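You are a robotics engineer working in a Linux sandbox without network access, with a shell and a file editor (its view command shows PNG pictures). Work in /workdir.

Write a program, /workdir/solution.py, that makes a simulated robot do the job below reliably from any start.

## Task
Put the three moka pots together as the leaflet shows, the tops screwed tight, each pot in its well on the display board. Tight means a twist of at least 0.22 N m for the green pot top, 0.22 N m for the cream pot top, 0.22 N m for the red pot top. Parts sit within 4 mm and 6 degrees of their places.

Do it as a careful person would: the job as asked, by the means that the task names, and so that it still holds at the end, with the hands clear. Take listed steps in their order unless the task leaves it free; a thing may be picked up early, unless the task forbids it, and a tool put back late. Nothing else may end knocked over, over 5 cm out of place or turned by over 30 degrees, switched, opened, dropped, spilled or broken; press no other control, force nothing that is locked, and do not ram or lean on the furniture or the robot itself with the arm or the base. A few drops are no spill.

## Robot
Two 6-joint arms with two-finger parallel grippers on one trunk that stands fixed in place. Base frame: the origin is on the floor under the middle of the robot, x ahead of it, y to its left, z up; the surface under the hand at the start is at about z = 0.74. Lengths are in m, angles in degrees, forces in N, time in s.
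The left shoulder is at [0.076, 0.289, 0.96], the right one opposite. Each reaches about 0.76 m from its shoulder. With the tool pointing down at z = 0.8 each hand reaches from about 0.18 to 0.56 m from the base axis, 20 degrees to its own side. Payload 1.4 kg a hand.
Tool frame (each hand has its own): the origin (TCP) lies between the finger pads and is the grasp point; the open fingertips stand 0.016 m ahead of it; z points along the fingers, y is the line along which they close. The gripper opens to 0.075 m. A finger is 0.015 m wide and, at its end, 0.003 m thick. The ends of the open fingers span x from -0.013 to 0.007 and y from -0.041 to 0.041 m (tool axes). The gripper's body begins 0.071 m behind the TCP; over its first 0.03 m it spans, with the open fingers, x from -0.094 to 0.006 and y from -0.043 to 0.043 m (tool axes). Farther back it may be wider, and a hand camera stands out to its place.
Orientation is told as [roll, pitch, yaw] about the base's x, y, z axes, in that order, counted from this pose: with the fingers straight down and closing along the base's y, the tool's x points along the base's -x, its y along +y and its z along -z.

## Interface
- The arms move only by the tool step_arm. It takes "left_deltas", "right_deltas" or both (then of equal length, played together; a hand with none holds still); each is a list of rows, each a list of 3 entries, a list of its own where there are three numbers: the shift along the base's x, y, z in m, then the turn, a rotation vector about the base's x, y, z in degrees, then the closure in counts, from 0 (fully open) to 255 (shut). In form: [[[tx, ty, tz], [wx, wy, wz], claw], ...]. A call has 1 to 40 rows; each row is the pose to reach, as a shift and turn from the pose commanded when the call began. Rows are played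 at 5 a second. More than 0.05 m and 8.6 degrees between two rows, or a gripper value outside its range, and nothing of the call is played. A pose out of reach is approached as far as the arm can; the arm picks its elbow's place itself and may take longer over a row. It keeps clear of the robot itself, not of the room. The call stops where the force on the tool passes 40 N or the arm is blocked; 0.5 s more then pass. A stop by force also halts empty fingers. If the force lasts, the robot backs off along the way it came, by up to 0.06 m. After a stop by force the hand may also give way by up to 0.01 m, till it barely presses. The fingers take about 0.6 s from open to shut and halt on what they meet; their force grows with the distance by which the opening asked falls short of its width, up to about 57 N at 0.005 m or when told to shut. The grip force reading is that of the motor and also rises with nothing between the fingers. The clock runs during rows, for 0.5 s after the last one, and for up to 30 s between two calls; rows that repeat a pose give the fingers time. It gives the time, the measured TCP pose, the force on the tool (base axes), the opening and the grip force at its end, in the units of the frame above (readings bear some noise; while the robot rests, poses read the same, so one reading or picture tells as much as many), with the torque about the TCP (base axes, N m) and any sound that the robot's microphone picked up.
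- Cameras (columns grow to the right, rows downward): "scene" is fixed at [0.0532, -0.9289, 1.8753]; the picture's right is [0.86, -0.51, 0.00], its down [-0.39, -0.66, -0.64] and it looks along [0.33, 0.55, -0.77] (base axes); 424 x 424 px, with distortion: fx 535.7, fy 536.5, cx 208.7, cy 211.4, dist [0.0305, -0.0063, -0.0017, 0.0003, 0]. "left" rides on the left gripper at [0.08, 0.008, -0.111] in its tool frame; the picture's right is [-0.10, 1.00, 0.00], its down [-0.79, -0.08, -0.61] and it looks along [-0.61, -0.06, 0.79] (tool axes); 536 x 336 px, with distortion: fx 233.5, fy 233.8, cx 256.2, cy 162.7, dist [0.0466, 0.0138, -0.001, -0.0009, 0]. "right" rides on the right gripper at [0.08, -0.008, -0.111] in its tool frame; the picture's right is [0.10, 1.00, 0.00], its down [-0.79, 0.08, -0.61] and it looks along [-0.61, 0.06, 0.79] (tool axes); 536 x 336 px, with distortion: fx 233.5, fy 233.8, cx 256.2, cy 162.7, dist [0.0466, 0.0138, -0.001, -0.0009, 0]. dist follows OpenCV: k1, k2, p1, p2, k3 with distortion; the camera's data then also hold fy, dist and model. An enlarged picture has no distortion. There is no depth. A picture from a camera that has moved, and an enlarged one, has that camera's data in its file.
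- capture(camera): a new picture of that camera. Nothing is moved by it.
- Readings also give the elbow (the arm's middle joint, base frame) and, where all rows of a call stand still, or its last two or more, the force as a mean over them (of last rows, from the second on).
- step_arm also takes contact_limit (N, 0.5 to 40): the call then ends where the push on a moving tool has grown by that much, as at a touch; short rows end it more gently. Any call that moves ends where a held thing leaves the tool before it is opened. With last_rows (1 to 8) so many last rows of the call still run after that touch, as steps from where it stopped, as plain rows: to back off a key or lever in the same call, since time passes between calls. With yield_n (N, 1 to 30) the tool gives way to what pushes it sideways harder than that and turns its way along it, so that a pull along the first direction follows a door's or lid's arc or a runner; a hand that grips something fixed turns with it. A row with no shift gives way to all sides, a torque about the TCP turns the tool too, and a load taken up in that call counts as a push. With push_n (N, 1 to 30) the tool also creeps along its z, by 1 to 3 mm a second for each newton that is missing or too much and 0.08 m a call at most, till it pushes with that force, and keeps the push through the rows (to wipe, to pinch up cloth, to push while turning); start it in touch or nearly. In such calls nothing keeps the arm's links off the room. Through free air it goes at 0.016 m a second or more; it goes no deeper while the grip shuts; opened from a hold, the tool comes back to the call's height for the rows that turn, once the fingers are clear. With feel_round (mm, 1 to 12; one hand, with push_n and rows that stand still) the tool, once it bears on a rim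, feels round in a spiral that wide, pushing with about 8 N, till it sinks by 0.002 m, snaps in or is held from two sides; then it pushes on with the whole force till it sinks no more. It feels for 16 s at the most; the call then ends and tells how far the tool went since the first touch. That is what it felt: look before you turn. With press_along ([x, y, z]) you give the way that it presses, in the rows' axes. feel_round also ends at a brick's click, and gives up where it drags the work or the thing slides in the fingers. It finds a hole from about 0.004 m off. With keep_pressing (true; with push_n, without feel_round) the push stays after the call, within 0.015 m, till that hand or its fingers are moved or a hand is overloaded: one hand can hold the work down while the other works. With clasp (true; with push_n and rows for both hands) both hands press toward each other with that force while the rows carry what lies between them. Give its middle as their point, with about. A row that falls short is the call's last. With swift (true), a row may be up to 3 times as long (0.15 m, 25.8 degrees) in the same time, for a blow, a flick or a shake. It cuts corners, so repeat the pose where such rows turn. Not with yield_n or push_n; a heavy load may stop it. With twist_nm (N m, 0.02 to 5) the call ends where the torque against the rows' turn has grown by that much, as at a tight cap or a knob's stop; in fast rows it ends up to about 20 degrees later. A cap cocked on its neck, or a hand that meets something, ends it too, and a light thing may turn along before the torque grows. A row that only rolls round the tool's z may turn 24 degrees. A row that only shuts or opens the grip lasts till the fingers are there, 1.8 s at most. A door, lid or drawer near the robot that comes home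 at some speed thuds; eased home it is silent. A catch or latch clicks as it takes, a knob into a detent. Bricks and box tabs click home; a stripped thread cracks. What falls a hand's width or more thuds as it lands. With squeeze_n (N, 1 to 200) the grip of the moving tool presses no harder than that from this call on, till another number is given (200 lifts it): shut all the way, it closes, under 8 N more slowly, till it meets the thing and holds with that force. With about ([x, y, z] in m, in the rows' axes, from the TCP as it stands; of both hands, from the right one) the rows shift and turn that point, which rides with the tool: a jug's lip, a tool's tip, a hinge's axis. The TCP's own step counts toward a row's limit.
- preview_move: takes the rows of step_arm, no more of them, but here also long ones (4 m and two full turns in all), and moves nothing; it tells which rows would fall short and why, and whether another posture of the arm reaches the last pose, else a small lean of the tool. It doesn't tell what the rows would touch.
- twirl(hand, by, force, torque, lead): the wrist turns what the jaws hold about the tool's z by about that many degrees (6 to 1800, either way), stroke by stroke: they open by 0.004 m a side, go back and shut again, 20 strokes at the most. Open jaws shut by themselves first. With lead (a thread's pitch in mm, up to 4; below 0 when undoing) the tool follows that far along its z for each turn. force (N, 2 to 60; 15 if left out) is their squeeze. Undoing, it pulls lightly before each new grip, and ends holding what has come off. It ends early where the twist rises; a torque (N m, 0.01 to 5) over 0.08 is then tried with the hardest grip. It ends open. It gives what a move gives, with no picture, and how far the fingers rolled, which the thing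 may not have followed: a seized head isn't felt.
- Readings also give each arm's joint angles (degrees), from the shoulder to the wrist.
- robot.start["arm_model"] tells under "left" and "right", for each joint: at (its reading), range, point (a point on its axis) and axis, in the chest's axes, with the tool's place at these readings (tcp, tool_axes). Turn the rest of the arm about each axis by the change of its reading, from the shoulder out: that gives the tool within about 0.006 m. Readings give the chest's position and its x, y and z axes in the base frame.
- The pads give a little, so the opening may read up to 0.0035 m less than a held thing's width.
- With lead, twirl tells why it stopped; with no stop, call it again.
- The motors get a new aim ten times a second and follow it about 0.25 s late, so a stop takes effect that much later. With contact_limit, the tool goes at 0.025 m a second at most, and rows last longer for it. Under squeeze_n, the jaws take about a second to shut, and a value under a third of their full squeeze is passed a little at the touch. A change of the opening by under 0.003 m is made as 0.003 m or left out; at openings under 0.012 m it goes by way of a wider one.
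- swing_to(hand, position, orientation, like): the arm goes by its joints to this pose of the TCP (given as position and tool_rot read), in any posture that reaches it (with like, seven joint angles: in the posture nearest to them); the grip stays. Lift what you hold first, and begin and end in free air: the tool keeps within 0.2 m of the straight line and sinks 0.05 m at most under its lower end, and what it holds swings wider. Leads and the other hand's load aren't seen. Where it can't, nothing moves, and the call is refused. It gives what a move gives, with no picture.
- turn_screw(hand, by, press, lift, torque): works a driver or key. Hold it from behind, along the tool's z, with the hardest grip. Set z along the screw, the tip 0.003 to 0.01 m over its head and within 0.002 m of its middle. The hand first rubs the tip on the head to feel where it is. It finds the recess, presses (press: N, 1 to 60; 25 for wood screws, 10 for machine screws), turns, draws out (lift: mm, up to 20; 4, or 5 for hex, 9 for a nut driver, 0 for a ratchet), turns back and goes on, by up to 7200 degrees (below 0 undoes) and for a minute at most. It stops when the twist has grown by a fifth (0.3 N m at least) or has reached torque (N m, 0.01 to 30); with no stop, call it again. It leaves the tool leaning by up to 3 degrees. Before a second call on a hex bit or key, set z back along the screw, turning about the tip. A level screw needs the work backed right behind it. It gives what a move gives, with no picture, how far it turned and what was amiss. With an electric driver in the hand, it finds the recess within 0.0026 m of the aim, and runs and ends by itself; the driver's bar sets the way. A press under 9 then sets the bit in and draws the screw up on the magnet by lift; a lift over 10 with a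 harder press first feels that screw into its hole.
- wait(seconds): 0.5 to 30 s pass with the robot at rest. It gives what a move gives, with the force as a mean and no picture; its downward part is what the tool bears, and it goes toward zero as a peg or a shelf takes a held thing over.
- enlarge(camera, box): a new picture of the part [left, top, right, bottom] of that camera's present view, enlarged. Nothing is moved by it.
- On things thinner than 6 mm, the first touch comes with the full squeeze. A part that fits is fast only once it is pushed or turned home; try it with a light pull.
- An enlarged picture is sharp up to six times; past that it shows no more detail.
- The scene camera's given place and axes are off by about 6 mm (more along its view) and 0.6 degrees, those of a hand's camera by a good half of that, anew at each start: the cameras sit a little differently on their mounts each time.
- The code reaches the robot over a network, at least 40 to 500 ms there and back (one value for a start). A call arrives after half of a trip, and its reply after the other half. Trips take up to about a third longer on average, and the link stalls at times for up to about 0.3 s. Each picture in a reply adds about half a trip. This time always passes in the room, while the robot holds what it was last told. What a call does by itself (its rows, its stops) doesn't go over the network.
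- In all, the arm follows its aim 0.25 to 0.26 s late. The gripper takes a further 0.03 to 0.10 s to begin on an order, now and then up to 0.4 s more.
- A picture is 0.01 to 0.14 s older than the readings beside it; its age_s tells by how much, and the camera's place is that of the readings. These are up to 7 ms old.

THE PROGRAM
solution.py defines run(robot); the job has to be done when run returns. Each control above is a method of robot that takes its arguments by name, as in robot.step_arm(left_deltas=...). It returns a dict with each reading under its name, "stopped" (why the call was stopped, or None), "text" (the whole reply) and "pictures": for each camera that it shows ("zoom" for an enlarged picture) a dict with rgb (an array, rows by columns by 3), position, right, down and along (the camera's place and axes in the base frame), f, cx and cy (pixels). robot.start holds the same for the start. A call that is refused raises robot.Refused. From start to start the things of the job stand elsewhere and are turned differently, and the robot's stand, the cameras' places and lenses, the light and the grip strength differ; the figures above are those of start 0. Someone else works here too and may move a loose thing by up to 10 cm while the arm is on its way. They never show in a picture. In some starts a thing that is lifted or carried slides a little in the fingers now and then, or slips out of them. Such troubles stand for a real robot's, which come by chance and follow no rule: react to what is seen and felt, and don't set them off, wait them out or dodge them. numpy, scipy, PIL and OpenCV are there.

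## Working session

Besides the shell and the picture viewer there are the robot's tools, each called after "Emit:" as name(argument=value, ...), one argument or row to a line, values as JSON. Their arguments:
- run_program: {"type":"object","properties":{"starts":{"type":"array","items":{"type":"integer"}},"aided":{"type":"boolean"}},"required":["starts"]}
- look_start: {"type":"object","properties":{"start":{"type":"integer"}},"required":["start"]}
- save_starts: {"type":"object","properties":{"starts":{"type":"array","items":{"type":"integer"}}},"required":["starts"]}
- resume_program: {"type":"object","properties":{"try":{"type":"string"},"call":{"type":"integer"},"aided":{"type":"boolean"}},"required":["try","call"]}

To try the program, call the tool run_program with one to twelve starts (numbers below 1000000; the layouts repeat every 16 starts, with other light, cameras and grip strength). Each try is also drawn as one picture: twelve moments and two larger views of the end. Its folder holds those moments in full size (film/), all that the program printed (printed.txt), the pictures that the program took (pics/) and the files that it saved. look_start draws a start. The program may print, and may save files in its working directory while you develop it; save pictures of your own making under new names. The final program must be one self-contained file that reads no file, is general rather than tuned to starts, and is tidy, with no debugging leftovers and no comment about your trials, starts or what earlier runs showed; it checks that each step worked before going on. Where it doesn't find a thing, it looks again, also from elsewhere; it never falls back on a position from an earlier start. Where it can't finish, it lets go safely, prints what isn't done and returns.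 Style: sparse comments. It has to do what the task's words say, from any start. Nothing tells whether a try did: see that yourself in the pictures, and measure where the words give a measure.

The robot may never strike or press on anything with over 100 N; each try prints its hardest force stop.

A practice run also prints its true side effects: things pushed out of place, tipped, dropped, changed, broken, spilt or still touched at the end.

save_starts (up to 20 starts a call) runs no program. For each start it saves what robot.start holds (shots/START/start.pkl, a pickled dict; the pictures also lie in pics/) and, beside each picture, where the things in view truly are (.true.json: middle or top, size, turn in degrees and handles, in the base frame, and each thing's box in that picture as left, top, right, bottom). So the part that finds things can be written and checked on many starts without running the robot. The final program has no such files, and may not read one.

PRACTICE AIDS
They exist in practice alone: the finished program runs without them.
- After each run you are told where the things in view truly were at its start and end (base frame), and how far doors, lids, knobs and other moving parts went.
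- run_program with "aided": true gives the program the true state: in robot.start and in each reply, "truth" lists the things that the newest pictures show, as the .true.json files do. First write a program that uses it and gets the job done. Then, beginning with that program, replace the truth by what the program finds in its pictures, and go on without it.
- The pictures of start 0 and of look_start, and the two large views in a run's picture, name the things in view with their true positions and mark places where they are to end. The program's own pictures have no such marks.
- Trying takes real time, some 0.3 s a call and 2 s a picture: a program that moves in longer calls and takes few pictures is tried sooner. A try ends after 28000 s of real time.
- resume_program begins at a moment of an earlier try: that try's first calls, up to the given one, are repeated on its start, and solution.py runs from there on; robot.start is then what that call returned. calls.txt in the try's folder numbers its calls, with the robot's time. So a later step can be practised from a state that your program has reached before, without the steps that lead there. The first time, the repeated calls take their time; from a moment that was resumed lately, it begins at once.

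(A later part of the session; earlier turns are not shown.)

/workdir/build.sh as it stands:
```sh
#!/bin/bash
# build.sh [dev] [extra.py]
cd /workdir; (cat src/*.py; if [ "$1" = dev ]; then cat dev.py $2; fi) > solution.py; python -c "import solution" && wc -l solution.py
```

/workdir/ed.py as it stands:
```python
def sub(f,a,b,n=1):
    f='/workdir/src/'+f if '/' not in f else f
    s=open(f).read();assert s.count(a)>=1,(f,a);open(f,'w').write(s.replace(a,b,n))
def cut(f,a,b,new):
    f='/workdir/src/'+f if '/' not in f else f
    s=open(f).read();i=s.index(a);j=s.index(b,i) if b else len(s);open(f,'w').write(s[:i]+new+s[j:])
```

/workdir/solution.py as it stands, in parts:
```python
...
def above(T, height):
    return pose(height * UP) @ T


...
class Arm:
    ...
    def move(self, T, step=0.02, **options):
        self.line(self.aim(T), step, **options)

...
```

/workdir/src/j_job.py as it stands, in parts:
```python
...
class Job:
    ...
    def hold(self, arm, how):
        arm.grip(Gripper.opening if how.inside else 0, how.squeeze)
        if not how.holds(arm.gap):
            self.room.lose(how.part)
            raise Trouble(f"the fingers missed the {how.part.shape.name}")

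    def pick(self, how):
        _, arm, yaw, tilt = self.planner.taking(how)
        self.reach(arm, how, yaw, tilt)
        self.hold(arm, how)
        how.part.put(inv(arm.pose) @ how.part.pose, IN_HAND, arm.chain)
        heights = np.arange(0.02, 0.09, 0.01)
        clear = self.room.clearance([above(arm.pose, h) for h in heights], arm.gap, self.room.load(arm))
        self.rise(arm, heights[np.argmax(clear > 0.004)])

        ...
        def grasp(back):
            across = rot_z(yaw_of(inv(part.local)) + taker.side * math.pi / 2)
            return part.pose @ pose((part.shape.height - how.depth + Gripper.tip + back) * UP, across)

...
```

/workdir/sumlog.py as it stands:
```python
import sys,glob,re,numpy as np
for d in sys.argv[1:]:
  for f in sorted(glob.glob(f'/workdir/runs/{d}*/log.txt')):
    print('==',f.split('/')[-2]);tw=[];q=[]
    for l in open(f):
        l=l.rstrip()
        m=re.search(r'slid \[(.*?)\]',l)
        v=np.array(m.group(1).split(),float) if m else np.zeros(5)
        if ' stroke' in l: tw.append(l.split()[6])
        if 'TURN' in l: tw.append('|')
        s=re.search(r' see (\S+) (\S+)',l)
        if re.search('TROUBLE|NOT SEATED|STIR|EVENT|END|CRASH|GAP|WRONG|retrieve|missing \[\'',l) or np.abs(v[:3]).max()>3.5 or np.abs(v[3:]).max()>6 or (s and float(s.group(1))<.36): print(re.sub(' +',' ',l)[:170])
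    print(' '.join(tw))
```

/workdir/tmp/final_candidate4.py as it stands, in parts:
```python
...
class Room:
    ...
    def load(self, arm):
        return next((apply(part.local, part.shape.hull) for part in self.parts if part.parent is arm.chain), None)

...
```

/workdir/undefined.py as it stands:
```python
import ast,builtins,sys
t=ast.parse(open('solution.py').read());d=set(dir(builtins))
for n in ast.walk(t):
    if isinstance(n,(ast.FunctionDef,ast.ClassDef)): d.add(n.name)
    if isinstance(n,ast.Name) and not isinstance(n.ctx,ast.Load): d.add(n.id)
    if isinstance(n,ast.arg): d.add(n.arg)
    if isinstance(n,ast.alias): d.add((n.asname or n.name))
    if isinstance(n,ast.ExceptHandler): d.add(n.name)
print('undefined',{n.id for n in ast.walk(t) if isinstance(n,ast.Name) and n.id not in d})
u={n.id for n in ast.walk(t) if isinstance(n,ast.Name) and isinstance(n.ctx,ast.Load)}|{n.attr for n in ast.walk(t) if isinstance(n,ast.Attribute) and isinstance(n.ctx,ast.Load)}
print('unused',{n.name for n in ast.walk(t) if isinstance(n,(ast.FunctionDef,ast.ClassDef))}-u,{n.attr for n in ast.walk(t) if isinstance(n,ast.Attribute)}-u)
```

```bash
cd /workdir && python - <<'E'
import pickle,numpy as np
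st,rec=pickle.load(open('runs/048_start222/rec.pkl','rb'))
for i in (523,534,535):
    k,kw,r=rec[i-1]
    print(i,k)
    for row in kw['left_deltas']: print('  ',np.round(np.array(row[0])*1e3,1),np.round(row[1],1),row[2])
    print(r['text'][:700])
E
```

```text
523 step_arm
   [ -0.1  -0.1 -11.2] [-0. -0.  0.] 0
   [ -1.2   0.2 -11.4] [ 0.2 -0.2 -8. ] 0
   [ -2.3   0.6 -11.5] [  0.4  -0.4 -16. ] 0
   [ -3.3   1.1 -11.7] [  0.5  -0.6 -24. ] 0
   [ -4.3   1.7 -11.8] [  0.7  -0.9 -32. ] 0
t: 811.8
left_position: [0.3227, 0.157, 0.8565]
left_tool_rot: [-1.6, 0.9, 45.0]
left_contact_force: [3.6, 0.5, 23.7]
left_torque: [0.72, 0.46, 0.49]
left_finger_gap: 0.0381
left_gripper_force: 0.1
left_joint angles: [20.1, 14.8, 0.0, 117.1, 47.0, 88.6, 65.2]
left_elbow: [0.1419, 0.2699, 1.215]
right_position: [0.1623, -0.4231, 0.9918]
right_tool_rot: [-0.1, -0.1, -50.1]
right_contact_force: [2.1, -1.9, 1.4]
right_torque: [-0.01, 0.01, -0.01]
right_finger_gap: 0.0218
right_gripper_force: 0.1
right_joint angles: [-50.2, -14.9, 0.0, 114.8, 80.0, 90.1, -0.1]
right_elbow: [0.0289, -0.2631, 1.2149]
left joints allow a turn about the tool's z of: [190.0, -50.0]
chest position: [-0.0003, -0.0, 0.96
534 step_arm
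   [0. 0. 0.] [0. 0. 0.] 0
t: 833.3
left_position: [0.3283, 0.1557, 0.8609]
left_tool_rot: [-1.6, 1.5, 73.8]
left_contact_force: [0.5, -0.1, -1.6]
left_mean force: [-0.4, 0.41, -0.46]
left_torque: [-0.05, -0.01, -0.02]
left_finger_gap: 0.0378
left_gripper_force: 0.1
left_joint angles: [19.2, 10.8, 0.0, 121.2, 46.3, 88.6, 93.0]
left_elbow: [0.126, 0.277, 1.2189]
right_position: [0.1623, -0.4231, 0.9918]
right_tool_rot: [-0.1, -0.1, -50.1]
right_contact_force: [1.7, -1.8, 1.3]
right_mean force: [1.61, -1.98, 1.36]
right_torque: [-0.02, -0.01, -0.01]
right_finger_gap: 0.0218
right_gripper_force: 0.0
right_joint angles: [-50.2, -14.9, 0.0, 114.8, 80.0, 90.1, -0.1]
right_elbow: [0.0289, -0.2631, 1.2149]
left joints allow a
535 step_arm
   [ -0.1  -0.1 -10.5] [-0. -0.  0.] 0
   [ -1.2   0.2 -10.7] [ 0.2 -0.3 -8. ] 0
   [ -2.3   0.6 -10.8] [  0.3  -0.5 -16. ] 0
   [ -3.3   1.1 -11. ] [  0.5  -0.8 -24. ] 0
   [ -4.3   1.7 -11.1] [  0.6  -1.  -32. ] 0
t: 834.4
left_position: [0.3286, 0.1551, 0.8602]
left_tool_rot: [-1.7, 2.4, 72.7]
left_contact_force: [2.8, 0.4, 3.8]
left_torque: [0.11, 0.13, -0.04]
left_finger_gap: 0.039
left_gripper_force: 0.0
left_joint angles: [18.8, 11.2, 0.0, 121.2, 45.9, 87.7, 91.5]
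left_elbow: [0.1272, 0.2769, 1.2191]
right_position: [0.1624, -0.4233, 0.9917]
right_tool_rot: [-0.1, -0.2, -50.1]
right_contact_force: [0.1, -1.1, -0.8]
right_torque: [-0.01, -0.01, -0.03]
right_finger_gap: 0.0218
right_gripper_force: 0.0
right_joint angles: [-50.2, -14.9, 0.0, 114.8, 80.0, 90.1, -0.1]
right_elbow: [0.0289, -0.2631, 1.2149]
left joints allow a turn about the tool's z of: [220.0, -20.0]
chest position: [-0.0002, 0.0001,
```

```bash
cd /workdir && cat > tmp/e.py <<'E'
from ed import sub
sub('src/j_job.py','''        self.hold(arm, how)
        twists = []
''','''        self.hold(arm, how)
        arm.move(above(how.grasp(yaw, 0), -how.press), 0.0025)
        twists = []
''')
E
PYTHONPATH=. python tmp/e.py && ./build.sh dev && python undefined.py && sed -n '/def stroke/,/def turn(/p' solution.py; cat t24.py; cat t42.py
```

```text
2037 solution.py
undefined set()
unused {'__getattr__'} {'told'}
    def stroke(self, arm, how, yaw, angle, push):
        """Turns a top clockwise, pressing it down so that its well brakes the boiler; gives the last twist."""
        self.hold(arm, how)
        arm.move(above(how.grasp(yaw, 0), -how.press), 0.0025)
        twists = []
        for chunk in np.array_split(np.linspace(0, angle, 26), 6):
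            arm.play([arm.aim(above(how.grasp(yaw - turn, 0), -how.press)) for turn in chunk])
            how.press = float(np.clip(how.press + (push - arm.force[2]) / 4000, 0.002, 0.028))
            twists.append(arm.torque[2])
        how.press -= 0.002  # the top has sunk along its thread, and the next grip is lower by that
        arm.move(how.grasp(yaw - angle, 0))
        arm.grip(how.free)
        how.part.local = how.part.local @ pose(R=rot_z(-angle))
        for thing, cov in ((how.board, spread(1, 1, 0, 0, 0, 0.5)), (how.base, spread(1, 1, 0, 0, 0, 0)),
                           (how.part, spread(0.5, 0.5, 1.5, 0.5, 0.5, 0))):
            self.room.estimate.loosen(thing, cov)
        return np.mean(twists[-3:]) - max(arm.torque[2], 0)

    def turn(self, how, tight):
import sys,glob,re,numpy as np
for f in sorted(sum((glob.glob(f'/workdir/runs/{d}*/log.txt') for d in sys.argv[1:]),[])):
    S={};
    for l in open(f):
        if 'TURN' in l: n=l.split()[-2]
        if ' stroke' in l:
            v=np.array([x.split('/') for x in l.split() if x.count('/')==2],float)[:-2]
            S.setdefault(n,[]).append(v)
    out=[]
    for n,s in S.items():
        run=np.vstack(s[:3]);al=np.vstack(s);b=np.median(run[:,0]);t=al[al[:,0]>b+.17]
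        if len(t): out.append('%s run %.2f net mean %.2f peak %.2f lag %.1f F %.0f n%d'%(n,b,t[:,0].mean()-b,t[:,0].max()-b,t[:,1].max()-np.median(run[:,1]),t[:,2].mean(),len(t)))
    print(f.split('/')[-2][-8:],' | '.join(out))
import glob,pickle,sys,re,numpy as np
np.set_printoptions(precision=0,suppress=True,linewidth=220)
for f in sorted(sum([glob.glob(f'runs/{a}*/rec.pkl') for a in sys.argv[1:]],[])):
    st,rec=pickle.load(open(f,'rb'));L=open(f[:-7]+'log.txt').read().split('\n');name=None;out={}
    for l in L:
        if 'TURN' in l: name=l.split()[-2]
        if '  hold' in l: a=int(l.split()[0][1:])
        if ' stroke' in l:
            b=int(l.split()[0][1:]);h='left' if 'left_deltas' in rec[a][1] else 'right'
            F=np.array([rec[i][2][h+'_contact_force'] for i in range(a,b-2)])
            out.setdefault(name+' '+h[0],[]).append(F)
    print(f[5:17],' | '.join('%s max %.0f z %.0f..%.0f lat %.0f'%(k,np.linalg.norm(np.vstack(v),axis=1).max(),np.vstack(v)[3:,2].min(),np.vstack(v)[:,2].max(),np.linalg.norm(np.vstack(v)[:,:2],axis=1).max()) for k,v in out.items()))
    if len(sys.argv)==2 and 'start' in sys.argv[1]:
        for k,v in out.items():
            if 'green' in k:
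                for F in v: print(k,*F)
```

Emit:
run_program(
  starts=[213,214,215,233,237,238,239],
  aided=true,
)

```text
start 213: the program ran to its end; ended at 1273 s after 687 calls; force stops 0; side effects: none; picture: runs/049_start213/film.png
truly, at the start (base frame, m): beech display board middle [0.335, -0.11, 0.749], turned -85.0 degrees; small boiler middle [0.465, 0.115, 0.766], turned -94.0 degrees; small coffee funnel middle [0.562, -0.204, 0.762], turned -66.0 degrees; small filter plate middle [0.461, -0.04, 0.762], turned -90.0 degrees; green pot lid middle [0.283, -0.395, 0.754], turned -14.0 degrees; medium boiler middle [0.306, 0.158, 0.77], turned -88.0 degrees; medium coffee funnel middle [0.562, -0.096, 0.766], turned -107.0 degrees; medium filter plate middle [0.461, -0.12, 0.762], turned -90.0 degrees; cream pot lid middle [0.301, 0.278, 0.754], turned -52.0 degrees; large boiler middle [0.432, 0.234, 0.774], turned 164.0 degrees; large coffee funnel middle [0.575, 0.161, 0.77], turned 96.0 degrees; large filter plate middle [0.461, -0.2, 0.762], turned -90.0 degrees; red pot lid middle [0.574, 0.328, 0.754], turned 96.0 degrees; green pot top middle [0.535, -0.319, 0.773], turned -51.0 degrees; cream pot top middle [0.401, -0.441, 0.777], turned 65.0 degrees; red pot top middle [0.547, -0.458, 0.781], turned -94.0 degrees
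truly, at the end (base frame, m): beech display board middle [0.332, -0.11, 0.749], turned -85.0 degrees; small boiler middle [0.326, 0.026, 0.778], turned -169.0 degrees; green pot lid middle [0.326, 0.026, 0.869], turned 58.0 degrees; medium boiler middle [0.336, -0.105, 0.782], turned 74.0 degrees; cream pot lid middle [0.335, -0.105, 0.885], turned -68.0 degrees; large boiler middle [0.348, -0.24, 0.786], turned 131.0 degrees; red pot lid middle [0.348, -0.24, 0.901], turned 32.0 degrees; green pot top middle [0.326, 0.015, 0.827], turned -87.0 degrees; cream pot top middle [0.337, -0.116, 0.839], turned -84.0 degrees; red pot top middle [0.349, -0.251, 0.851], turned -84.0 degrees
large boiler: the large boiler is not where it was
all three pots are put together

start 214: the program ran to its end; ended at 1269 s after 729 calls; force stops 0; side effects: none; picture: runs/049_start214/film.png
truly, at the start (base frame, m): beech display board middle [0.338, -0.11, 0.749], turned -89.0 degrees; small boiler middle [0.456, 0.161, 0.766], turned 128.0 degrees; small coffee funnel middle [0.569, -0.225, 0.762], turned -38.0 degrees; small filter plate middle [0.461, -0.04, 0.762], turned -90.0 degrees; green pot lid middle [0.311, -0.55, 0.754], turned -67.0 degrees; medium boiler middle [0.341, 0.149, 0.77], turned -31.0 degrees; medium coffee funnel middle [0.572, -0.033, 0.766], turned -175.0 degrees; medium filter plate middle [0.461, -0.12, 0.762], turned -90.0 degrees; cream pot lid middle [0.348, 0.311, 0.754], turned 3.0 degrees; large boiler middle [0.63, 0.213, 0.774], turned 80.0 degrees; large coffee funnel middle [0.535, -0.12, 0.776], turned -90.0 degrees; large filter plate middle [0.461, -0.2, 0.762], turned -90.0 degrees; red pot lid middle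 [0.47, 0.303, 0.754], turned -66.0 degrees; green pot top middle [0.529, -0.336, 0.773], turned -4.0 degrees; cream pot top middle [0.329, -0.418, 0.777], turned 0.0 degrees; red pot top middle [0.455, -0.533, 0.781], turned 27.0 degrees
truly, at the end (base frame, m): beech display board middle [0.337, -0.111, 0.749], turned -89.0 degrees; small boiler middle [0.34, 0.025, 0.778], turned -2.0 degrees; green pot lid middle [0.34, 0.026, 0.869], turned -64.0 degrees; medium boiler middle [0.341, -0.105, 0.782], turned 74.0 degrees; cream pot lid middle [0.341, -0.104, 0.885], turned -106.0 degrees; large boiler middle [0.344, -0.242, 0.786], turned -14.0 degrees; red pot lid middle [0.344, -0.243, 0.901], turned -129.0 degrees; green pot top middle [0.341, 0.015, 0.827], turned -88.0 degrees; cream pot top middle [0.34, -0.116, 0.839], turned -92.0 degrees; red pot top middle [0.344, -0.253, 0.851], turned -89.0 degrees
cream lid: the cream lid is not where it was
all three pots are put together

start 215: the program ran to its end; ended at 968 s after 623 calls; force stops 0; side effects: none; picture: runs/049_start215/film.png
truly, at the start (base frame, m): beech display board middle [0.275, -0.072, 0.749], turned -94.0 degrees; small boiler middle [0.43, 0.15, 0.766], turned -70.0 degrees; small coffee funnel middle [0.479, -0.171, 0.768], turned -99.0 degrees; small filter plate middle [0.431, -0.001, 0.762], turned -99.0 degrees; green pot lid middle [0.257, -0.494, 0.754], turned 106.0 degrees; medium boiler middle [0.344, 0.286, 0.77], turned 150.0 degrees; medium coffee funnel middle [0.536, 0.084, 0.766], turned 102.0 degrees; medium filter plate middle [0.418, -0.08, 0.762], turned -99.0 degrees; cream pot lid middle [0.301, 0.397, 0.754], turned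 118.0 degrees; large boiler middle [0.473, 0.315, 0.774], turned 108.0 degrees; large coffee funnel middle [0.541, 0.167, 0.77], turned -164.0 degrees; large filter plate middle [0.406, -0.159, 0.762], turned -99.0 degrees; red pot lid middle [0.441, 0.436, 0.754], turned 72.0 degrees; green pot top middle [0.394, -0.516, 0.773], turned -111.0 degrees; cream pot top middle [0.308, -0.375, 0.777], turned -180.0 degrees; red pot top middle [0.465, -0.3, 0.781], turned -1.0 degrees
truly, at the end (base frame, m): beech display board middle [0.274, -0.073, 0.749], turned -94.0 degrees; small boiler middle [0.289, 0.06, 0.778], turned -117.0 degrees; green pot lid middle [0.289, 0.06, 0.869], turned -50.0 degrees; medium boiler middle [0.28, -0.067, 0.782], turned 148.0 degrees; cream pot lid middle [0.28, -0.067, 0.885], turned 128.0 degrees; large boiler middle [0.271, -0.203, 0.786], turned -49.0 degrees; red pot lid middle [0.27, -0.204, 0.901], turned -14.0 degrees; green pot top middle [0.288, 0.05, 0.827], turned -94.0 degrees; cream pot top middle [0.279, -0.078, 0.839], turned -94.0 degrees; red pot top middle [0.27, -0.214, 0.851], turned -93.0 degrees
all three pots are put together

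start 233: the program ran to its end; ended at 1192 s after 675 calls; force stops 0; side effects: none; picture: runs/049_start233/film.png
truly, at the start (base frame, m): beech display board middle [0.247, 0.083, 0.749], turned -93.0 degrees; small boiler middle [0.573, 0.256, 0.766], turned 17.0 degrees; small coffee funnel middle [0.504, -0.092, 0.768], turned -86.0 degrees; small filter plate middle [0.419, 0.063, 0.762], turned -86.0 degrees; green pot lid middle [0.247, -0.44, 0.754], turned 3.0 degrees; medium boiler middle [0.334, 0.386, 0.77], turned -178.0 degrees; medium coffee funnel middle [0.493, 0.068, 0.772], turned -86.0 degrees; medium filter plate middle [0.424, -0.017, 0.762], turned -86.0 degrees; cream pot lid middle [0.223, 0.388, 0.754], turned -76.0 degrees; large boiler middle [0.412, 0.249, 0.774], turned 157.0 degrees; large coffee funnel middle [0.498, -0.012, 0.776], turned -86.0 degrees; large filter plate middle [0.43, -0.097, 0.762], turned -86.0 degrees; red pot lid middle [0.478, 0.368, 0.754], turned -22.0 degrees; green pot top middle [0.447, -0.245, 0.773], turned 3.0 degrees; cream pot top middle [0.261, -0.237, 0.777], turned 13.0 degrees; red pot top middle [0.398, -0.416, 0.781], turned 140.0 degrees
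truly, at the end (base frame, m): beech display board middle [0.246, 0.082, 0.749], turned -93.0 degrees; small boiler middle [0.259, 0.216, 0.778], turned 135.0 degrees; green pot lid middle [0.26, 0.217, 0.869], turned 150.0 degrees; medium boiler middle [0.25, 0.087, 0.782], turned 74.0 degrees; cream pot lid middle [0.25, 0.088, 0.885], turned 172.0 degrees; large boiler middle [0.244, -0.049, 0.786], turned -174.0 degrees; red pot lid middle [0.245, -0.048, 0.901], turned -92.0 degrees; green pot top middle [0.259, 0.205, 0.827], turned -92.0 degrees; cream pot top middle [0.249, 0.076, 0.839], turned -95.0 degrees; red pot top middle [0.244, -0.06, 0.851], turned -95.0 degrees
all three pots are put together

start 237: the program ran to its end; ended at 1038 s after 647 calls; force stops 0; side effects: none; picture: runs/049_start237/film.png
truly, at the start (base frame, m): beech display board middle [0.304, -0.13, 0.749], turned -92.0 degrees; small boiler middle [0.555, 0.16, 0.766], turned 80.0 degrees; small coffee funnel middle [0.516, -0.172, 0.768], turned -95.0 degrees; small filter plate middle [0.455, -0.007, 0.762], turned -95.0 degrees; green pot lid middle [0.309, -0.518, 0.754], turned -84.0 degrees; medium boiler middle [0.302, 0.351, 0.77], turned 175.0 degrees; medium coffee funnel middle [0.568, -0.015, 0.766], turned 95.0 degrees; medium filter plate middle [0.448, -0.087, 0.762], turned -95.0 degrees; cream pot lid middle [0.3, 0.158, 0.754], turned 82.0 degrees; large boiler middle [0.43, 0.16, 0.774], turned 80.0 degrees; large coffee funnel middle [0.522, -0.093, 0.776], turned -95.0 degrees; large filter plate middle [0.442, -0.167, 0.762], turned -95.0 degrees; red pot lid middle [0.46, 0.355, 0.754], turned 143.0 degrees; green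 pot top middle [0.509, -0.321, 0.773], turned 10.0 degrees; cream pot top middle [0.291, -0.391, 0.777], turned 7.0 degrees; red pot top middle [0.558, -0.452, 0.781], turned -26.0 degrees
truly, at the end (base frame, m): beech display board middle [0.303, -0.131, 0.749], turned -92.0 degrees; small boiler middle [0.314, 0.004, 0.778], turned -76.0 degrees; green pot lid middle [0.314, 0.004, 0.869], turned 7.0 degrees; medium boiler middle [0.308, -0.127, 0.782], turned -40.0 degrees; large boiler middle [0.304, -0.262, 0.786], turned -29.0 degrees; red pot lid middle [0.305, -0.262, 0.901], turned 71.0 degrees; green pot top middle [0.313, -0.007, 0.827], turned -92.0 degrees; cream pot top middle [0.308, -0.138, 0.839], turned -92.0 degrees; red pot top middle [0.304, -0.273, 0.851], turned -91.0 degrees
all three pots are put together

start 238: the program ran to its end; ended at 1069 s after 635 calls; force stops 0; side effects: none; picture: runs/049_start238/film.png
truly, at the start (base frame, m): beech display board middle [0.334, 0.031, 0.749], turned -87.0 degrees; small boiler middle [0.613, 0.284, 0.766], turned 103.0 degrees; small coffee funnel middle [0.516, -0.372, 0.762], turned 166.0 degrees; small filter plate middle [0.461, 0.11, 0.762], turned -90.0 degrees; green pot lid middle [0.27, -0.387, 0.754], turned -79.0 degrees; medium boiler middle [0.474, 0.48, 0.77], turned -16.0 degrees; medium coffee funnel middle [0.564, 0.13, 0.766], turned -150.0 degrees; medium filter plate middle [0.461, 0.03, 0.762], turned -90.0 degrees; cream pot lid middle [0.255, 0.339, 0.754], turned 97.0 degrees; large boiler middle [0.364, 0.325, 0.774], turned 76.0 degrees; large coffee funnel middle [0.505, 0.256, 0.77], turned -176.0 degrees; large filter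 plate middle [0.461, -0.05, 0.762], turned -90.0 degrees; red pot lid middle [0.309, 0.546, 0.754], turned -135.0 degrees; green pot top middle [0.526, -0.245, 0.773], turned 72.0 degrees; cream pot top middle [0.253, -0.255, 0.777], turned -93.0 degrees; red pot top middle [0.386, -0.242, 0.781], turned 7.0 degrees
truly, at the end (base frame, m): beech display board middle [0.333, 0.031, 0.749], turned -87.0 degrees; small boiler middle [0.332, 0.165, 0.778], turned -140.0 degrees; green pot lid middle [0.332, 0.164, 0.869], turned 47.0 degrees; medium boiler middle [0.338, 0.038, 0.782], turned 19.0 degrees; cream pot lid middle [0.338, 0.038, 0.885], turned -8.0 degrees; large boiler middle [0.346, -0.099, 0.786], turned 178.0 degrees; red pot lid middle [0.346, -0.1, 0.901], turned 125.0 degrees; green pot top middle [0.333, 0.155, 0.827], turned -87.0 degrees; cream pot top middle [0.338, 0.027, 0.839], turned -87.0 degrees; red pot top middle [0.346, -0.11, 0.851], turned -87.0 degrees
small boiler: the small boiler is not where it was
all three pots are put together

start 239: the program ran to its end; ended at 1301 s after 643 calls; force stops 0; side effects: none; picture: runs/049_start239/film.png
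truly, at the start (base frame, m): beech display board middle [0.346, 0.035, 0.749], turned -88.0 degrees; small boiler middle [0.552, 0.228, 0.766], turned -169.0 degrees; small coffee funnel middle [0.55, -0.044, 0.768], turned -95.0 degrees; small filter plate middle [0.49, 0.122, 0.762], turned -95.0 degrees; green pot lid middle [0.456, -0.385, 0.754], turned -158.0 degrees; medium boiler middle [0.339, 0.324, 0.77], turned -23.0 degrees; medium coffee funnel middle [0.564, 0.115, 0.772], turned -95.0 degrees; medium filter plate middle [0.484, 0.042, 0.762], turned -95.0 degrees; cream pot lid middle [0.313, 0.488, 0.754], turned 21.0 degrees; large boiler middle [0.451, 0.312, 0.774], turned 7.0 degrees; large coffee funnel middle [0.557, 0.036, 0.776], turned -95.0 degrees; large filter plate middle [0.477, -0.038, 0.762], turned -95.0 degrees; red pot lid middle [0.619, 0.44, 0.754], turned 138.0 degrees; green pot top middle [0.397, -0.231, 0.773], turned -179.0 degrees; cream pot top middle [0.288, -0.323, 0.777], turned -177.0 degrees; red pot top middle [0.577, -0.287, 0.781], turned 177.0 degrees
truly, at the end (base frame, m): beech display board middle [0.344, 0.034, 0.749], turned -89.0 degrees; small boiler middle [0.346, 0.168, 0.778], turned 136.0 degrees; green pot lid middle [0.347, 0.168, 0.869], turned -88.0 degrees; medium boiler middle [0.349, 0.039, 0.782], turned -14.0 degrees; cream pot lid middle [0.349, 0.038, 0.885], turned -55.0 degrees; large boiler middle [0.351, -0.095, 0.786], turned 154.0 degrees; red pot lid middle [0.35, -0.095, 0.901], turned 72.0 degrees; green pot top middle [0.346, 0.157, 0.827], turned -90.0 degrees; cream pot top middle [0.35, 0.028, 0.839], turned -87.0 degrees; red pot top middle [0.352, -0.106, 0.851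], turned -87.0 degrees
all three pots are put together
```

View /workdir/runs/049_start237/film.png

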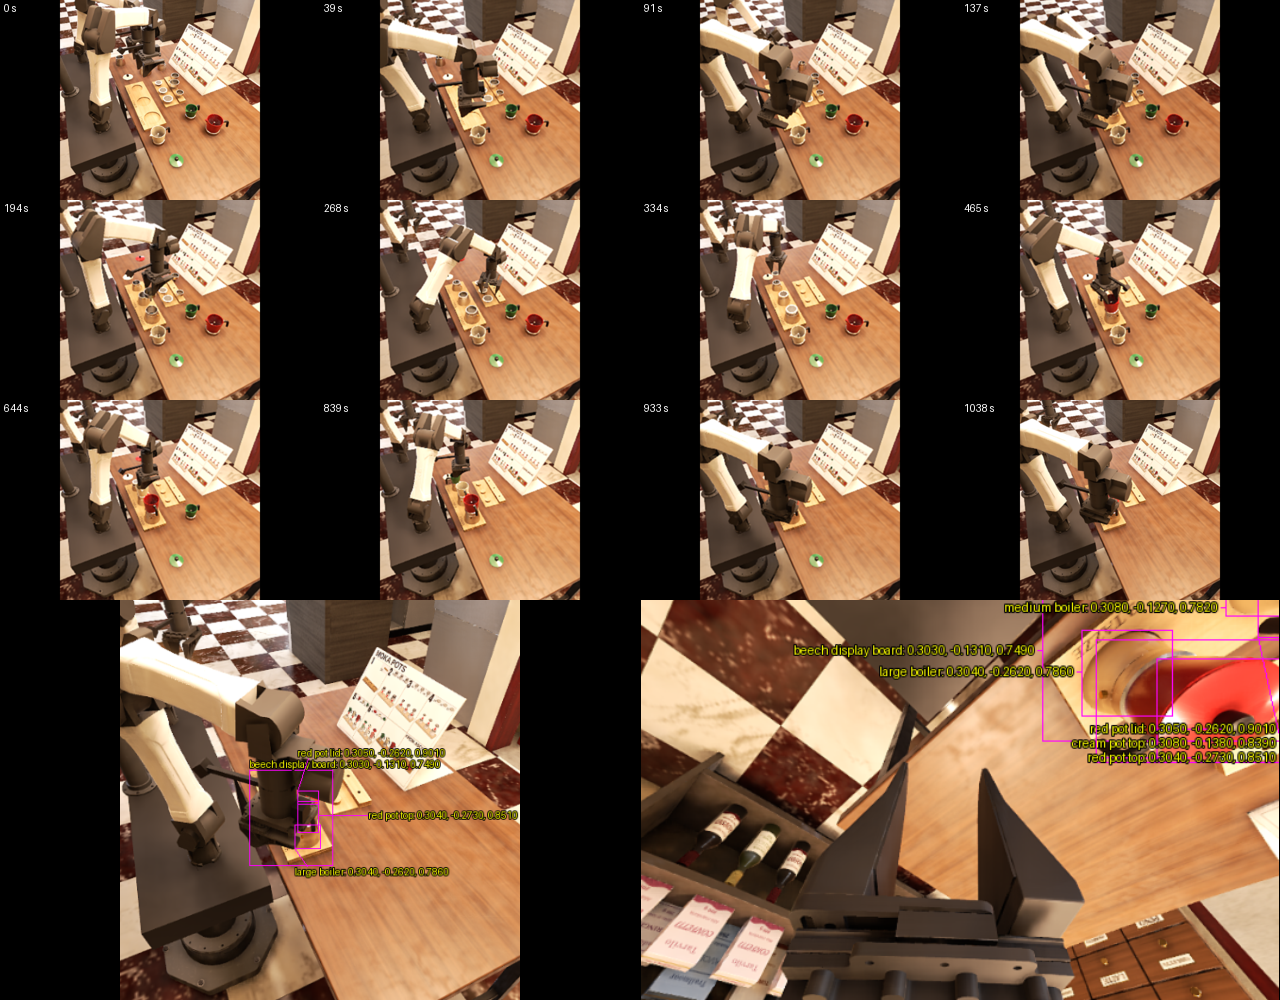

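```bash
cd /workdir; python t42.py 049; python t24.py 049; python -W ignore sumlog.py 049 | cut -c1-200; grep -n "cream lid" runs/049_start237/log.txt | cut -c1-220; tail -22 runs/049_start237/log.txt | cut -c1-220
```

```text
049_start213 red r max 23 z 10..22 lat 6 | cream r max 25 z 15..24 lat 6 | green l max 28 z 6..28 lat 6
049_start214 red r max 22 z 15..22 lat 6 | cream r max 25 z 4..25 lat 6 | green l max 28 z 18..28 lat 6
049_start215 red r max 23 z 16..23 lat 6 | cream r max 24 z 16..24 lat 4 | green l max 27 z 20..27 lat 5
049_start233 red r max 24 z 9..24 lat 5 | cream l max 25 z 17..25 lat 7 | green l max 29 z 17..29 lat 7
049_start237 red r max 24 z 14..24 lat 5 | cream r max 25 z 18..25 lat 5 | green r max 29 z 6..29 lat 6
049_start238 red r max 22 z 14..22 lat 6 | cream l max 25 z 16..25 lat 5 | green l max 29 z 20..28 lat 5
049_start239 red r max 21 z 13..21 lat 5 | cream l max 24 z 17..24 lat 6 | green l max 29 z 20..28 lat 6
start213 red run 0.10 net mean 0.38 peak 0.54 lag 3.2 F 19 n14 | cream run 0.10 net mean 0.35 peak 0.44 lag 3.3 F 22 n20 | green run 0.05 net mean 0.31 peak 0.42 lag 2.6 F 24 n19
start214 red run 0.05 net mean 0.37 peak 0.45 lag 3.1 F 19 n13 | cream run 0.06 net mean 0.36 peak 0.57 lag 3.2 F 22 n21 | green run 0.05 net mean 0.31 peak 0.40 lag 2.7 F 24 n19
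start215 red run 0.03 net mean 0.47 peak 0.54 lag 3.0 F 20 n8 | cream run 0.05 net mean 0.37 peak 0.52 lag 3.1 F 22 n14 | green run 0.06 net mean 0.35 peak 0.42 lag 2.5 F 25 n14
start233 red run 0.10 net mean 0.38 peak 0.49 lag 3.3 F 20 n14 | cream run 0.09 net mean 0.36 peak 0.44 lag 2.9 F 22 n14 | green run 0.08 net mean 0.33 peak 0.46 lag 2.4 F 25 n18
start237 red run 0.09 net mean 0.38 peak 0.46 lag 2.9 F 21 n6 | cream run 0.11 net mean 0.37 peak 0.52 lag 3.1 F 22 n8 | green run 0.09 net mean 0.30 peak 0.43 lag 2.7 F 25 n20
start238 red run 0.07 net mean 0.42 peak 0.48 lag 3.9 F 20 n8 | cream run 0.05 net mean 0.36 peak 0.43 lag 2.5 F 22 n13 | green run 0.07 net mean 0.31 peak 0.39 lag 1.9 F 26 n8
start239 red run 0.10 net mean 0.40 peak 0.50 lag 3.3 F 19 n14 | cream run 0.08 net mean 0.36 peak 0.43 lag 3.2 F 22 n14 | green run 0.07 net mean 0.33 peak 0.53 lag 3.1 F 25 n14
== 049_start213
#17 p15 t8 identify 1 missing ['green lid', 'cream top'] [] median err [18.4 -8.6 0. ]
#46 p27 t100 TROUBLE in look the large boiler is not where it was
#56 p31 t115 retrieve True large boiler [ 495.1 197.7 739.3] tilt 0.1 yaw 0 | err [14.1 -6.3 -0.7] tilt 0 yaw 164
#136 p52 t237 see 0.00 0.00 display board [ 348.5 -115.7 740.3] tilt 0.0 yaw -85 | err [13.5 -5.7 0.3] tilt 0 yaw -85
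#628 p137 t1175 see 0.00 0.00 display board [ 345.8 -115.7 740.3] tilt 0.0 yaw -85 | err [13.8 -5.7 0.3] tilt 0 yaw -85
#687 p152 t1272 END cpu 123 []
| 0.11 0.06 0.04 0.37 0.46 0.55 | 0.08 0.11 0.09 0.23 0.42 0.35 0.44 | 0.05 0.02 0.02 0.20 0.28 0.31 | 0.35
== 049_start214
#18 p16 t8 identify 1 missing ['cream lid'] WRONG ['green lid'] median err [ 2.2 0.1 0. ]
#651 p136 t1147 see 0.00 0.00 display board [ 338.1 -110.7 740.4] tilt 0.0 yaw -89 | err [ 1.1 0.3 0.4] tilt 0 yaw -89
#668 p141 t1172 TROUBLE in look the cream lid is not where it was
#682 p145 t1190 retrieve True cream lid [ 287.3 316.4 740.9] tilt 0.2 | err [-1.7 -0.6 0.9] tilt 0 yaw 3
#729 p157 t1269 END cpu 124 []
| 0.04 0.01 0.06 0.25 0.35 0.38 | 0.08 0.06 0.00 0.16 0.33 0.40 0.57 | 0.27 | 0.01 | 0.03 0.07 0.06 0.27 0.33 0.31 0.36
== 049_start215
#12 p10 t8 identify 1 missing ['display board', 'green top', 'green lid', 'cream top', 'red top'] WRONG ['small funnel', 'large plate'] median err [ -4.2 -19.2 -0. ]
#564 p121 t887 see 0.00 0.00 display board [272.8 -84.1 740.2] tilt 0.0 yaw -95 | err [ -1.2 -11.1 0.2] tilt 0 yaw -94
#623 p136 t968 END cpu 108 []
| 0.02 0.01 0.06 0.34 0.52 | 0.04 0.04 0.07 0.22 0.33 0.50 | 0.05 0.05 0.05 0.26 0.30 0.39
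== 049_start233
#16 p14 t6 identify 1 missing ['green top'] [] median err [ 5.5 -8.3 0. ]
#675 p145 t1192 END cpu 111 []
| 0.08 0.09 0.12 0.35 0.39 0.49 | 0.24 | 0.03 0.06 0.07 0.30 0.41 0.41 | 0.07 0.06 0.09 0.19 0.38 0.40 0.37
== 049_start237
#122 p47 t194 see 0.66 0.89 large funnel [ 303.3 -266.6 881.2] tilt 0.3 | err [ 1.3 -7.6 1.2] tilt 0 yaw 141 slid [ 0.4 0.6 -4.4 1.1 0.1]
#125 p48 t197 see 0.81 0.84 large funnel [ 305.7 -266.3 832.7] tilt 0.3 | err [ 0.7 -7.3 0.7] tilt 0 yaw 141 slid [ 0.6 0.6 -4.7 1.2 0.2]
#588 p129 t951 see 0.00 0.00 display board [ 305.8 -138.9 740.2] tilt 0.1 yaw -93 | err [ 2.8 -7.9 0.2] tilt 0 yaw -92
#647 p144 t1038 END cpu 119 []
| 0.03 0.12 0.09 0.30 0.46 | 0.08 0.08 0.09 0.34 0.54 | 0.06 0.02 0.12 0.26 0.39 0.31 0.39 | 0.21
== 049_start238
#16 p14 t7 identify 1 missing ['large boiler'] WRONG ['small boiler', 'medium boiler', 'cream lid', 'red lid'] median err [-13.8 -18.5 0. ]
#90 p38 t154 TROUBLE in look the small boiler is not where it was
#100 p42 t166 retrieve True small boiler [ 565.7 190.3 739.8] tilt 0.1 yaw 0 | err [-10.3 -12.7 -0.2] tilt 0 yaw 102
#635 p145 t1069 END cpu 119 []
| 0.08 0.04 0.03 0.35 0.45 | 0.04 0.07 0.06 0.25 0.36 0.41 | 0.05 0.01 0.03 0.28 0.34
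== 049_start239
#17 p15 t7 identify 1 missing [] WRONG ['medium boiler', 'cream lid', 'red lid'] median err [ 11.3 -17.6 -0. ]
#235 p79 t430 see 0.64 0.78 small plate [ 397.6 248.1 897.7] tilt 1.4 | err [ 9.6 -12.9 -1.3] tilt 0 yaw -97 slid [ 3.6 -0.1 1.5 0.1 -1.4]
#237 p80 t432 see 0.61 0.79 small plate [ 353. 157.1 866.8] tilt 0.3 | err [ 9. -12.9 -0.2] tilt 1 yaw -98 slid [ 3.7 -0. 1.4 0.1 -1.3]
#584 p127 t1194 see 0.00 0.00 display board [ 351.1 22.1 740.4] tilt 0.0 yaw -89 | err [ 7.1 -11.9 0.4] tilt 0 yaw -89
#643 p142 t1301 END cpu 110 []
| 0.10 0.07 0.06 0.34 0.45 0.50 | 0.10 0.02 0.08 0.35 0.40 0.43 | 0.07 0.05 0.08 0.22 0.29 0.48
295:#598 p132 t961 PICK cream lid right tilt 15 yaw 61 cost 16
296:#602 p133 t978   see 1.03 1.00 cream lid [ 306.1  149.2  740.6] tilt 0.1 | err [ 6.1 -8.8  0.6] tilt 0 yaw 82 
297:#605 p134 t980   see 0.96 1.00 cream lid [ 306.1  149.3  740.6] tilt 0.1 | err [ 6.1 -8.7  0.6] tilt 0 yaw 82 
302:#612 p135 t992   see 0.97 0.77 cream lid [ 394.  -198.8  964.9] tilt 0.4 | err [ 2.  -7.8  1.9] tilt 0 yaw 84 slid [ 0.9  0.2 -0.2 -0.3  0.1]
304:#614 p136 t994   see 0.85 0.77 cream lid [ 297.7 -140.6  935.4] tilt 0.8 | err [ 2.7 -6.6  1.4] tilt 1 yaw 54 slid [ 1.   0.2 -0.5 -0.2  0.3]
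305:#617 p137 t997   see 0.87 0.83 cream lid [ 311.  -134.9  886.2] tilt 0.2 | err [ 3.  -7.9  0.2] tilt 0 yaw 54 slid [ 1.2  0.2 -0.8 -0.2  0.2]
308:#622 p138 t1002   see 0.90 1.00 cream lid [ 311.5 -134.6  870.9] tilt 0.2 | err [ 2.5 -7.6  0.9] tilt 0 yaw 54 
309:#622 p138 t1002  seated cream lid [-0.   0.7 -0. ] 0.2 base cream top [ 311.  -134.8  801.9] tilt 0.2 yaw -92 | err [ 2.6 -7.8 -0.1] tilt 0 yaw -92
310:#622 p138 t1002  seated cream lid [-0.   0.7 -0. ] 0.2 base cream top [ 311.  -134.8  801.9] tilt 0.2 yaw -92 | err [ 2.6 -7.8 -0.1] tilt 0 yaw -92
#618 p137 t998   creep miss [-1.  -0.4  1.2] r lag [-0.9 -0.9 -0.2] -0.1 F [-0.6  0.1  0.8] Tz 0.02 gap 15.0
#619 p137 t1000   creep miss [ 0.5  0.2  0.6] r lag [-0.4 -0.7  0.3] -0.1 F [-3.7 -2.8 -1.7] Tz -0.05 gap 15.0
#622 p138 t1002   see 0.90 1.00 cream lid [ 311.5 -134.6  870.9] tilt 0.2 | err [ 2.5 -7.6  0.9] tilt 0 yaw 54 
#622 p138 t1002  seated cream lid [-0.   0.7 -0. ] 0.2 base cream top [ 311.  -134.8  801.9] tilt 0.2 yaw -92 | err [ 2.6 -7.8 -0.1] tilt 0 yaw -92
#622 p138 t1002  seated cream lid [-0.   0.7 -0. ] 0.2 base cream top [ 311.  -134.8  801.9] tilt 0.2 yaw -92 | err [ 2.6 -7.8 -0.1] tilt 0 yaw -92
#622 p138 t1002 PICK green lid right tilt 0 yaw -42 cost 1
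#626 p139 t1009   see 0.94 1.00 green lid [ 307.9 -525.4  740.3] tilt 0.0 | err [-1.1 -7.4  0.3] tilt 0 yaw -84 
#629 p140 t1012   see 1.00 0.95 green lid [ 307.9 -525.4  740.4] tilt 0.0 | err [-1.1 -7.4  0.4] tilt 0 yaw -84 
#630 p140 t1014   creep miss [-0.7 -0.   1.1] r lag [ 0.   0.5  2.2] -0.3 F [-0.1  0.1  1.6] Tz -0.06 gap 40.0
#631 p140 t1015   creep miss [-0.3  0.1 -1.4] r lag [-0.3  0.6  0.7] -0.2 F [ 0.4  0.6  1.1] Tz -0.01 gap 40.0
#632 p140 t1018   hold -1.0 r lag [-0.2  0.7  0.7] -0.2 F [ 0.7  0.   1.1] Tz 0.03 gap 15.0
#633 p140 t1019  put None yaw 49
#635 p141 t1023   see 0.85 0.75 green lid [371.2 -84.3 949.7] tilt 0.3 | err [ 3.2 -7.3 -0.3] tilt 0 yaw -8 slid [ 0.2  0.   0.3 -0.   0.5]
#635 p141 t1023   see 0.59 1.00 green top [318.   -4.4 793.6] tilt 0.4 yaw -93 | err [ 4.6 -8.4 -0.4] tilt 0 yaw -92 
#637 p142 t1024   see 0.88 0.75 green lid [317.1  -0.9 920.2] tilt 0.2 | err [ 4.1 -6.9  0.2] tilt 0 yaw 7 slid [-0.  -0.1  0.4  0.2  0.5]
#640 p143 t1027   see 0.92 0.79 green lid [316.7  -3.5 872.5] tilt 0.5 | err [ 4.7 -7.5  0.5] tilt 0 yaw 7 slid [-0.1 -0.1  0.6  0.2  0. ]
#641 p143 t1029   creep miss [ 0.7  0.   0.1] r lag [-0.1  0.1  0.5] -0.2 F [-4.8 -6.2 -1.4] Tz 0.04 gap 15.0
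#642 p143 t1030   creep miss [-0.   0.2  0.6] r lag [-0.1  0.3  1.2] -0.1 F [ 1.1  1.3  0.7] Tz -0.05 gap 15.0
#645 p144 t1032   see 0.92 0.90 green lid [318.5  -4.1 854.9] tilt 0.2 | err [ 4.5 -8.1  0.9] tilt 0 yaw 7 
#645 p144 t1032  seated green lid [ 0.3  0.1  0.4] 0.3 base green top [318.4  -4.2 793.5] tilt 0.4 yaw -93 | err [ 5.  -8.2 -0.5] tilt 0 yaw -92
#645 p144 t1032  seated green lid [ 0.3  0.1  0.4] 0.3 base green top [318.4  -4.2 793.5] tilt 0.4 yaw -93 | err [ 5.  -8.2 -0.5] tilt 0 yaw -92
#647 p144 t1038 END cpu 119 []
```

```bash
cd /workdir && cat t41.py; python t41.py 048 049; for s in 214; do grep -n "" runs/049_start$s/log.txt | sed -n '/TURN cream/,/PICK green top/p' | grep -v "creep\|hold" | cut -c1-230; done
```

```text
import glob,re,pickle,numpy as np
rows=[]
for f in sorted(glob.glob('runs/0[234]*/log.txt')):
    if f<'runs/025': continue
    L=open(f).read().split('\n')
    try: st,rec=pickle.load(open(f[:-7]+'rec.pkl','rb'))
    except Exception: continue
    for i,l in enumerate(L):
        m=re.search(r'^#(\d+) .* seated (\w+) top',l)
        if m and 'stroke' in L[i-2]+L[i-3]:
            k=i-1 if ' see ' in L[i-1] else i-2
            y=re.findall(r'yaw (-?\d+)',L[k])
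            if len(y)==2:
                n=int(m.group(1));tr=rec[n-1][2].get('truth') or [];tr=tr['things'] if isinstance(tr,dict) else tr
                b=[x['yaw'] for x in tr if 'board' in x['name']]
                w=lambda a:(a+180)%360-180
                rows.append((f[5:17],m.group(2),w(int(y[0])-int(y[1])),w(int(y[1])-b[0]) if b else np.nan))
for c in('green','cream','red'):
    r=np.array([x[2:] for x in rows if x[1]==c],float);print(c,len(r),'est-true',r[:,0].astype(int),'true askew',r[:,1])
green 53 est-true [ 1  2 -1 -1  1  0  1  0 -1  0  0  0  1  1  0  1  1  0  0 -1 -1  0  1  0
  1  1  0  1  0  1  0  0  0  0  1  1  1  0  0  0  0  0  0 -1  0  0  1 -1
  0  1 -1  0  0] true askew [ 0. -2. -1.  1.  3. -2. -1. -2.  2.  1.  0. -2.  0. -1.  5.  0.  0.  1.
  1. -1.  4. -1. -2.  2.  1.  6.  0.  6. -1. -2.  0.  8. -1.  2. -2.  0.
  1.  0.  0. -1. 19. -2. -1. -1.  6. -2.  1.  0.  1.  1.  0.  0. -1.]
cream 50 est-true [ 0  1  2 -1  1  0  1 -1  1  1  0  1  0 -1  0  1  1  0 -1  0  0  1  1  0
  0  0  1  2  0  0  0  0  1  1  1 -1  1 -1  1 -1 -1  0  1  0  1 -1  0  0
 -1  0] true askew [ 0. -2.  1. -1.  1. -1.  1.  0. -1. -1.  0.  3. -1.  2.  0. -2. -1.  1.
  4.  0.  4. -2. -1. -1.  0.  1. -1.  0.  1.  0.  1.  1.  3. -1.  0. -1.
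  0.  0. -1.  1.  1.  1.  3. -2. -3.  0. -2.  0.  0.  1.]
red 45 est-true [ 0  1 -1  0  1 -1  0  0  0  1  0  0  2  1 -1  0  1  1  0  1  0  0  0  2
  2  0  0  0  1  0  0  1  0 -1  0 -1  0  1  1  0  0  0 -1  0 -1] true askew [ 0.  0.  2.  1.  0.  2.  1.  2.  2.  1.  1.  1.  1.  0.  2.  2.  1.  0.
  0.  2.  0. -1.  2.  2. -2.  0.  1.  0.  1.  2.  2.  0. -1.  1.  1.  0.
  2.  1. -1.  0.  2. -2.  1.  0.  1.]
205:#381 p103 t624 TURN cream top
206:#383 p104 t629   see 0.62 0.94 cream top [ 341.7 -105.5  807.8] tilt 0.2 yaw 60 | err [ 0.3  0.9 -0.2] tilt 0 yaw 59 
207:#386 p105 t632   see 0.72 0.86 cream top [ 341.8 -105.8  807.8] tilt 0.3 yaw 60 | err [ 0.5  0.6 -0.2] tilt 0 yaw 59 
211:#398 p105 t656  stroke 135 200 0.08 -0.01/-0.2/7 0.05/0.5/7 0.07/0.7/13 0.05/0.6/17 0.08/0.4/19 0.09/0.2/21 0.08/0.2/24 0.06/0.2/-4 0.00/0.1/-0 press 10 boiler yaw before -168.0
212:#400 p106 t662   see 0.70 0.64 cream top [ 342.3 -106.2  807.1] tilt 0.2 yaw -140 | err [ 0.8 -0.1  0.1] tilt 0 yaw -141 
214:#411 p106 t683  stroke 135 200 0.06 0.06/-0.2/20 0.07/0.6/16 0.05/0.6/18 0.04/0.6/22 0.08/0.4/22 0.06/0.2/22 0.04/0.1/21 0.03/0.3/-2 0.00/0.0/0 press 12 boiler yaw before -168.0
215:#413 p107 t689   see 0.75 0.65 cream top [ 342.5 -105.9  804.8] tilt 0.2 yaw 20 | err [-0.1  0.8 -0.2] tilt 0 yaw 20 
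217:#424 p107 t710  stroke 135 200 0.00 -0.09/-0.1/24 0.05/0.9/20 0.07/0.8/19 0.08/0.5/22 0.02/0.6/22 0.06/0.2/23 0.04/0.2/21 0.04/0.2/-4 0.04/-0.1/-2 press 12 boiler yaw before -168.0
218:#426 p108 t716   see 0.72 0.65 cream top [ 342.5 -106.   804. ] tilt 0.2 yaw -180 | err [ 0.5  1.   1. ] tilt 0 yaw 180 
220:#437 p108 t738  stroke 135 200 0.16 -0.10/-0.3/24 0.05/1.0/20 0.06/0.6/20 0.04/0.7/22 0.07/0.7/21 0.32/2.1/21 0.22/1.4/23 0.04/0.4/-4 0.04/0.1/-0 press 12 boiler yaw before 139.0
221:#439 p109 t744   see 0.64 0.65 cream top [ 342.8 -106.8  803.6] tilt 0.3 yaw -20 | err [ 1.1  0.4  1.6] tilt 0 yaw -20 
223:#450 p109 t766  stroke 135 200 0.33 -0.04/-0.4/21 0.39/2.7/18 0.45/2.7/22 0.35/2.3/19 0.34/2.1/21 0.27/2.0/23 0.39/2.3/23 0.02/0.5/-5 -0.01/0.2/-1 press 12 boiler yaw before -57.0
224:#452 p110 t772   see 0.69 0.63 cream top [ 342.7 -106.2  803.8] tilt 0.2 yaw 140 | err [ 0.2  0.8  1.8] tilt 0 yaw 141 
226:#463 p110 t794  stroke 135 200 0.40 -0.03/-0.3/20 0.43/2.4/16 0.41/2.6/21 0.49/2.9/21 0.44/2.6/23 0.45/2.1/22 0.32/2.0/23 0.05/0.4/-3 0.00/0.1/0 press 12 boiler yaw before 106.0
227:#465 p111 t800   see 0.66 0.65 cream top [ 343.  -106.7  803.1] tilt 0.3 yaw -60 | err [ 0.8  0.   1.1] tilt 0 yaw -58 
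229:#476 p111 t821  stroke 135 31 0.57 0.03/-0.3/23 0.28/1.9/24 0.55/3.1/24 0.57/3.0/24 0.54/3.0/24 0.61/3.4/24 0.63/3.6/24 0.07/0.6/-2 0.02/0.2/0 press 12 boiler yaw before 80.0
230:#479 p112 t824   see 0.66 0.93 cream top [ 343.5 -104.8  803.4] tilt 0.2 yaw -85 | err [ 1.3 -0.8  1.4] tilt 0 yaw -86 
231:#479 p112 t824  seated cream top [-0.2  0.5  1.4] 0.1 base medium boiler [ 343.1 -104.7  752. ] tilt 0.2 yaw -136 | err [ 1.1  0.3 -0. ] tilt 0 yaw 80
232:#479 p112 t824 TURN cream top
233:#481 p113 t826   see 0.66 0.93 cream top [ 342.9 -103.8  802. ] tilt 0.2 yaw -85 | err [ 0.7  0.2 -0. ] tilt 0 yaw -86 
234:#484 p114 t829   see 0.76 0.84 cream top [ 342.6 -103.6  801.9] tilt 0.3 yaw -85 | err [ 0.4  0.4 -0.1] tilt 0 yaw -86 
238:#496 p114 t853  stroke 135 6 0.27 0.05/-0.1/7 0.08/0.7/4 0.19/0.9/18 0.17/1.2/23 0.21/1.2/23 0.29/1.4/22 0.30/1.3/25 0.09/0.5/-4 -0.01/0.0/-0 press 11 boiler yaw before 75.0
239:#499 p115 t855   see 0.66 0.92 cream top [ 342.2 -104.7  802.3] tilt 0.2 yaw -91 | err [ 1.   0.3  0.3] tilt 0 yaw -91 
240:#499 p115 t855  seated cream top [ 0.   0.1  0.4] 0.1 base medium boiler [ 341.9 -104.8  751.9] tilt 0.2 yaw -136 | err [ 0.9  0.2 -0.1] tilt 0 yaw 75
241:#499 p115 t855 TURN cream top
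242:#501 p116 t857   see 0.67 0.93 cream top [ 341.6 -104.6  802. ] tilt 0.2 yaw -90 | err [ 0.4  0.4 -0. ] tilt 0 yaw -91 
243:#504 p117 t860   see 0.77 0.86 cream top [ 341.7 -104.7  802. ] tilt 0.2 yaw -90 | err [ 0.5  0.3 -0. ] tilt 0 yaw -91 
247:#516 p117 t883  stroke 135 1 0.01 -0.01/-0.2/7 -0.01/-0.1/7 0.01/0.1/16 0.14/0.2/19 0.10/0.4/22 0.01/0.4/24 0.02/0.6/24 0.06/0.4/-2 0.03/0.1/-0 press 11 boiler yaw before 74.0
248:#519 p118 t886   see 0.66 0.94 cream top [ 341.6 -104.4  802.1] tilt 0.2 yaw -91 | err [ 0.2  0.6  0.1] tilt 0 yaw -92 
249:#519 p118 t886  seated cream top [ 0.5 -0.4  0.2] 0.1 base medium boiler [ 342.2 -104.6  751.9] tilt 0.2 yaw -136 | err [ 1.2  0.4 -0.1] tilt 0 yaw 74
250:#519 p118 t886 PICK green top right tilt 10 yaw -4 cost 11
```

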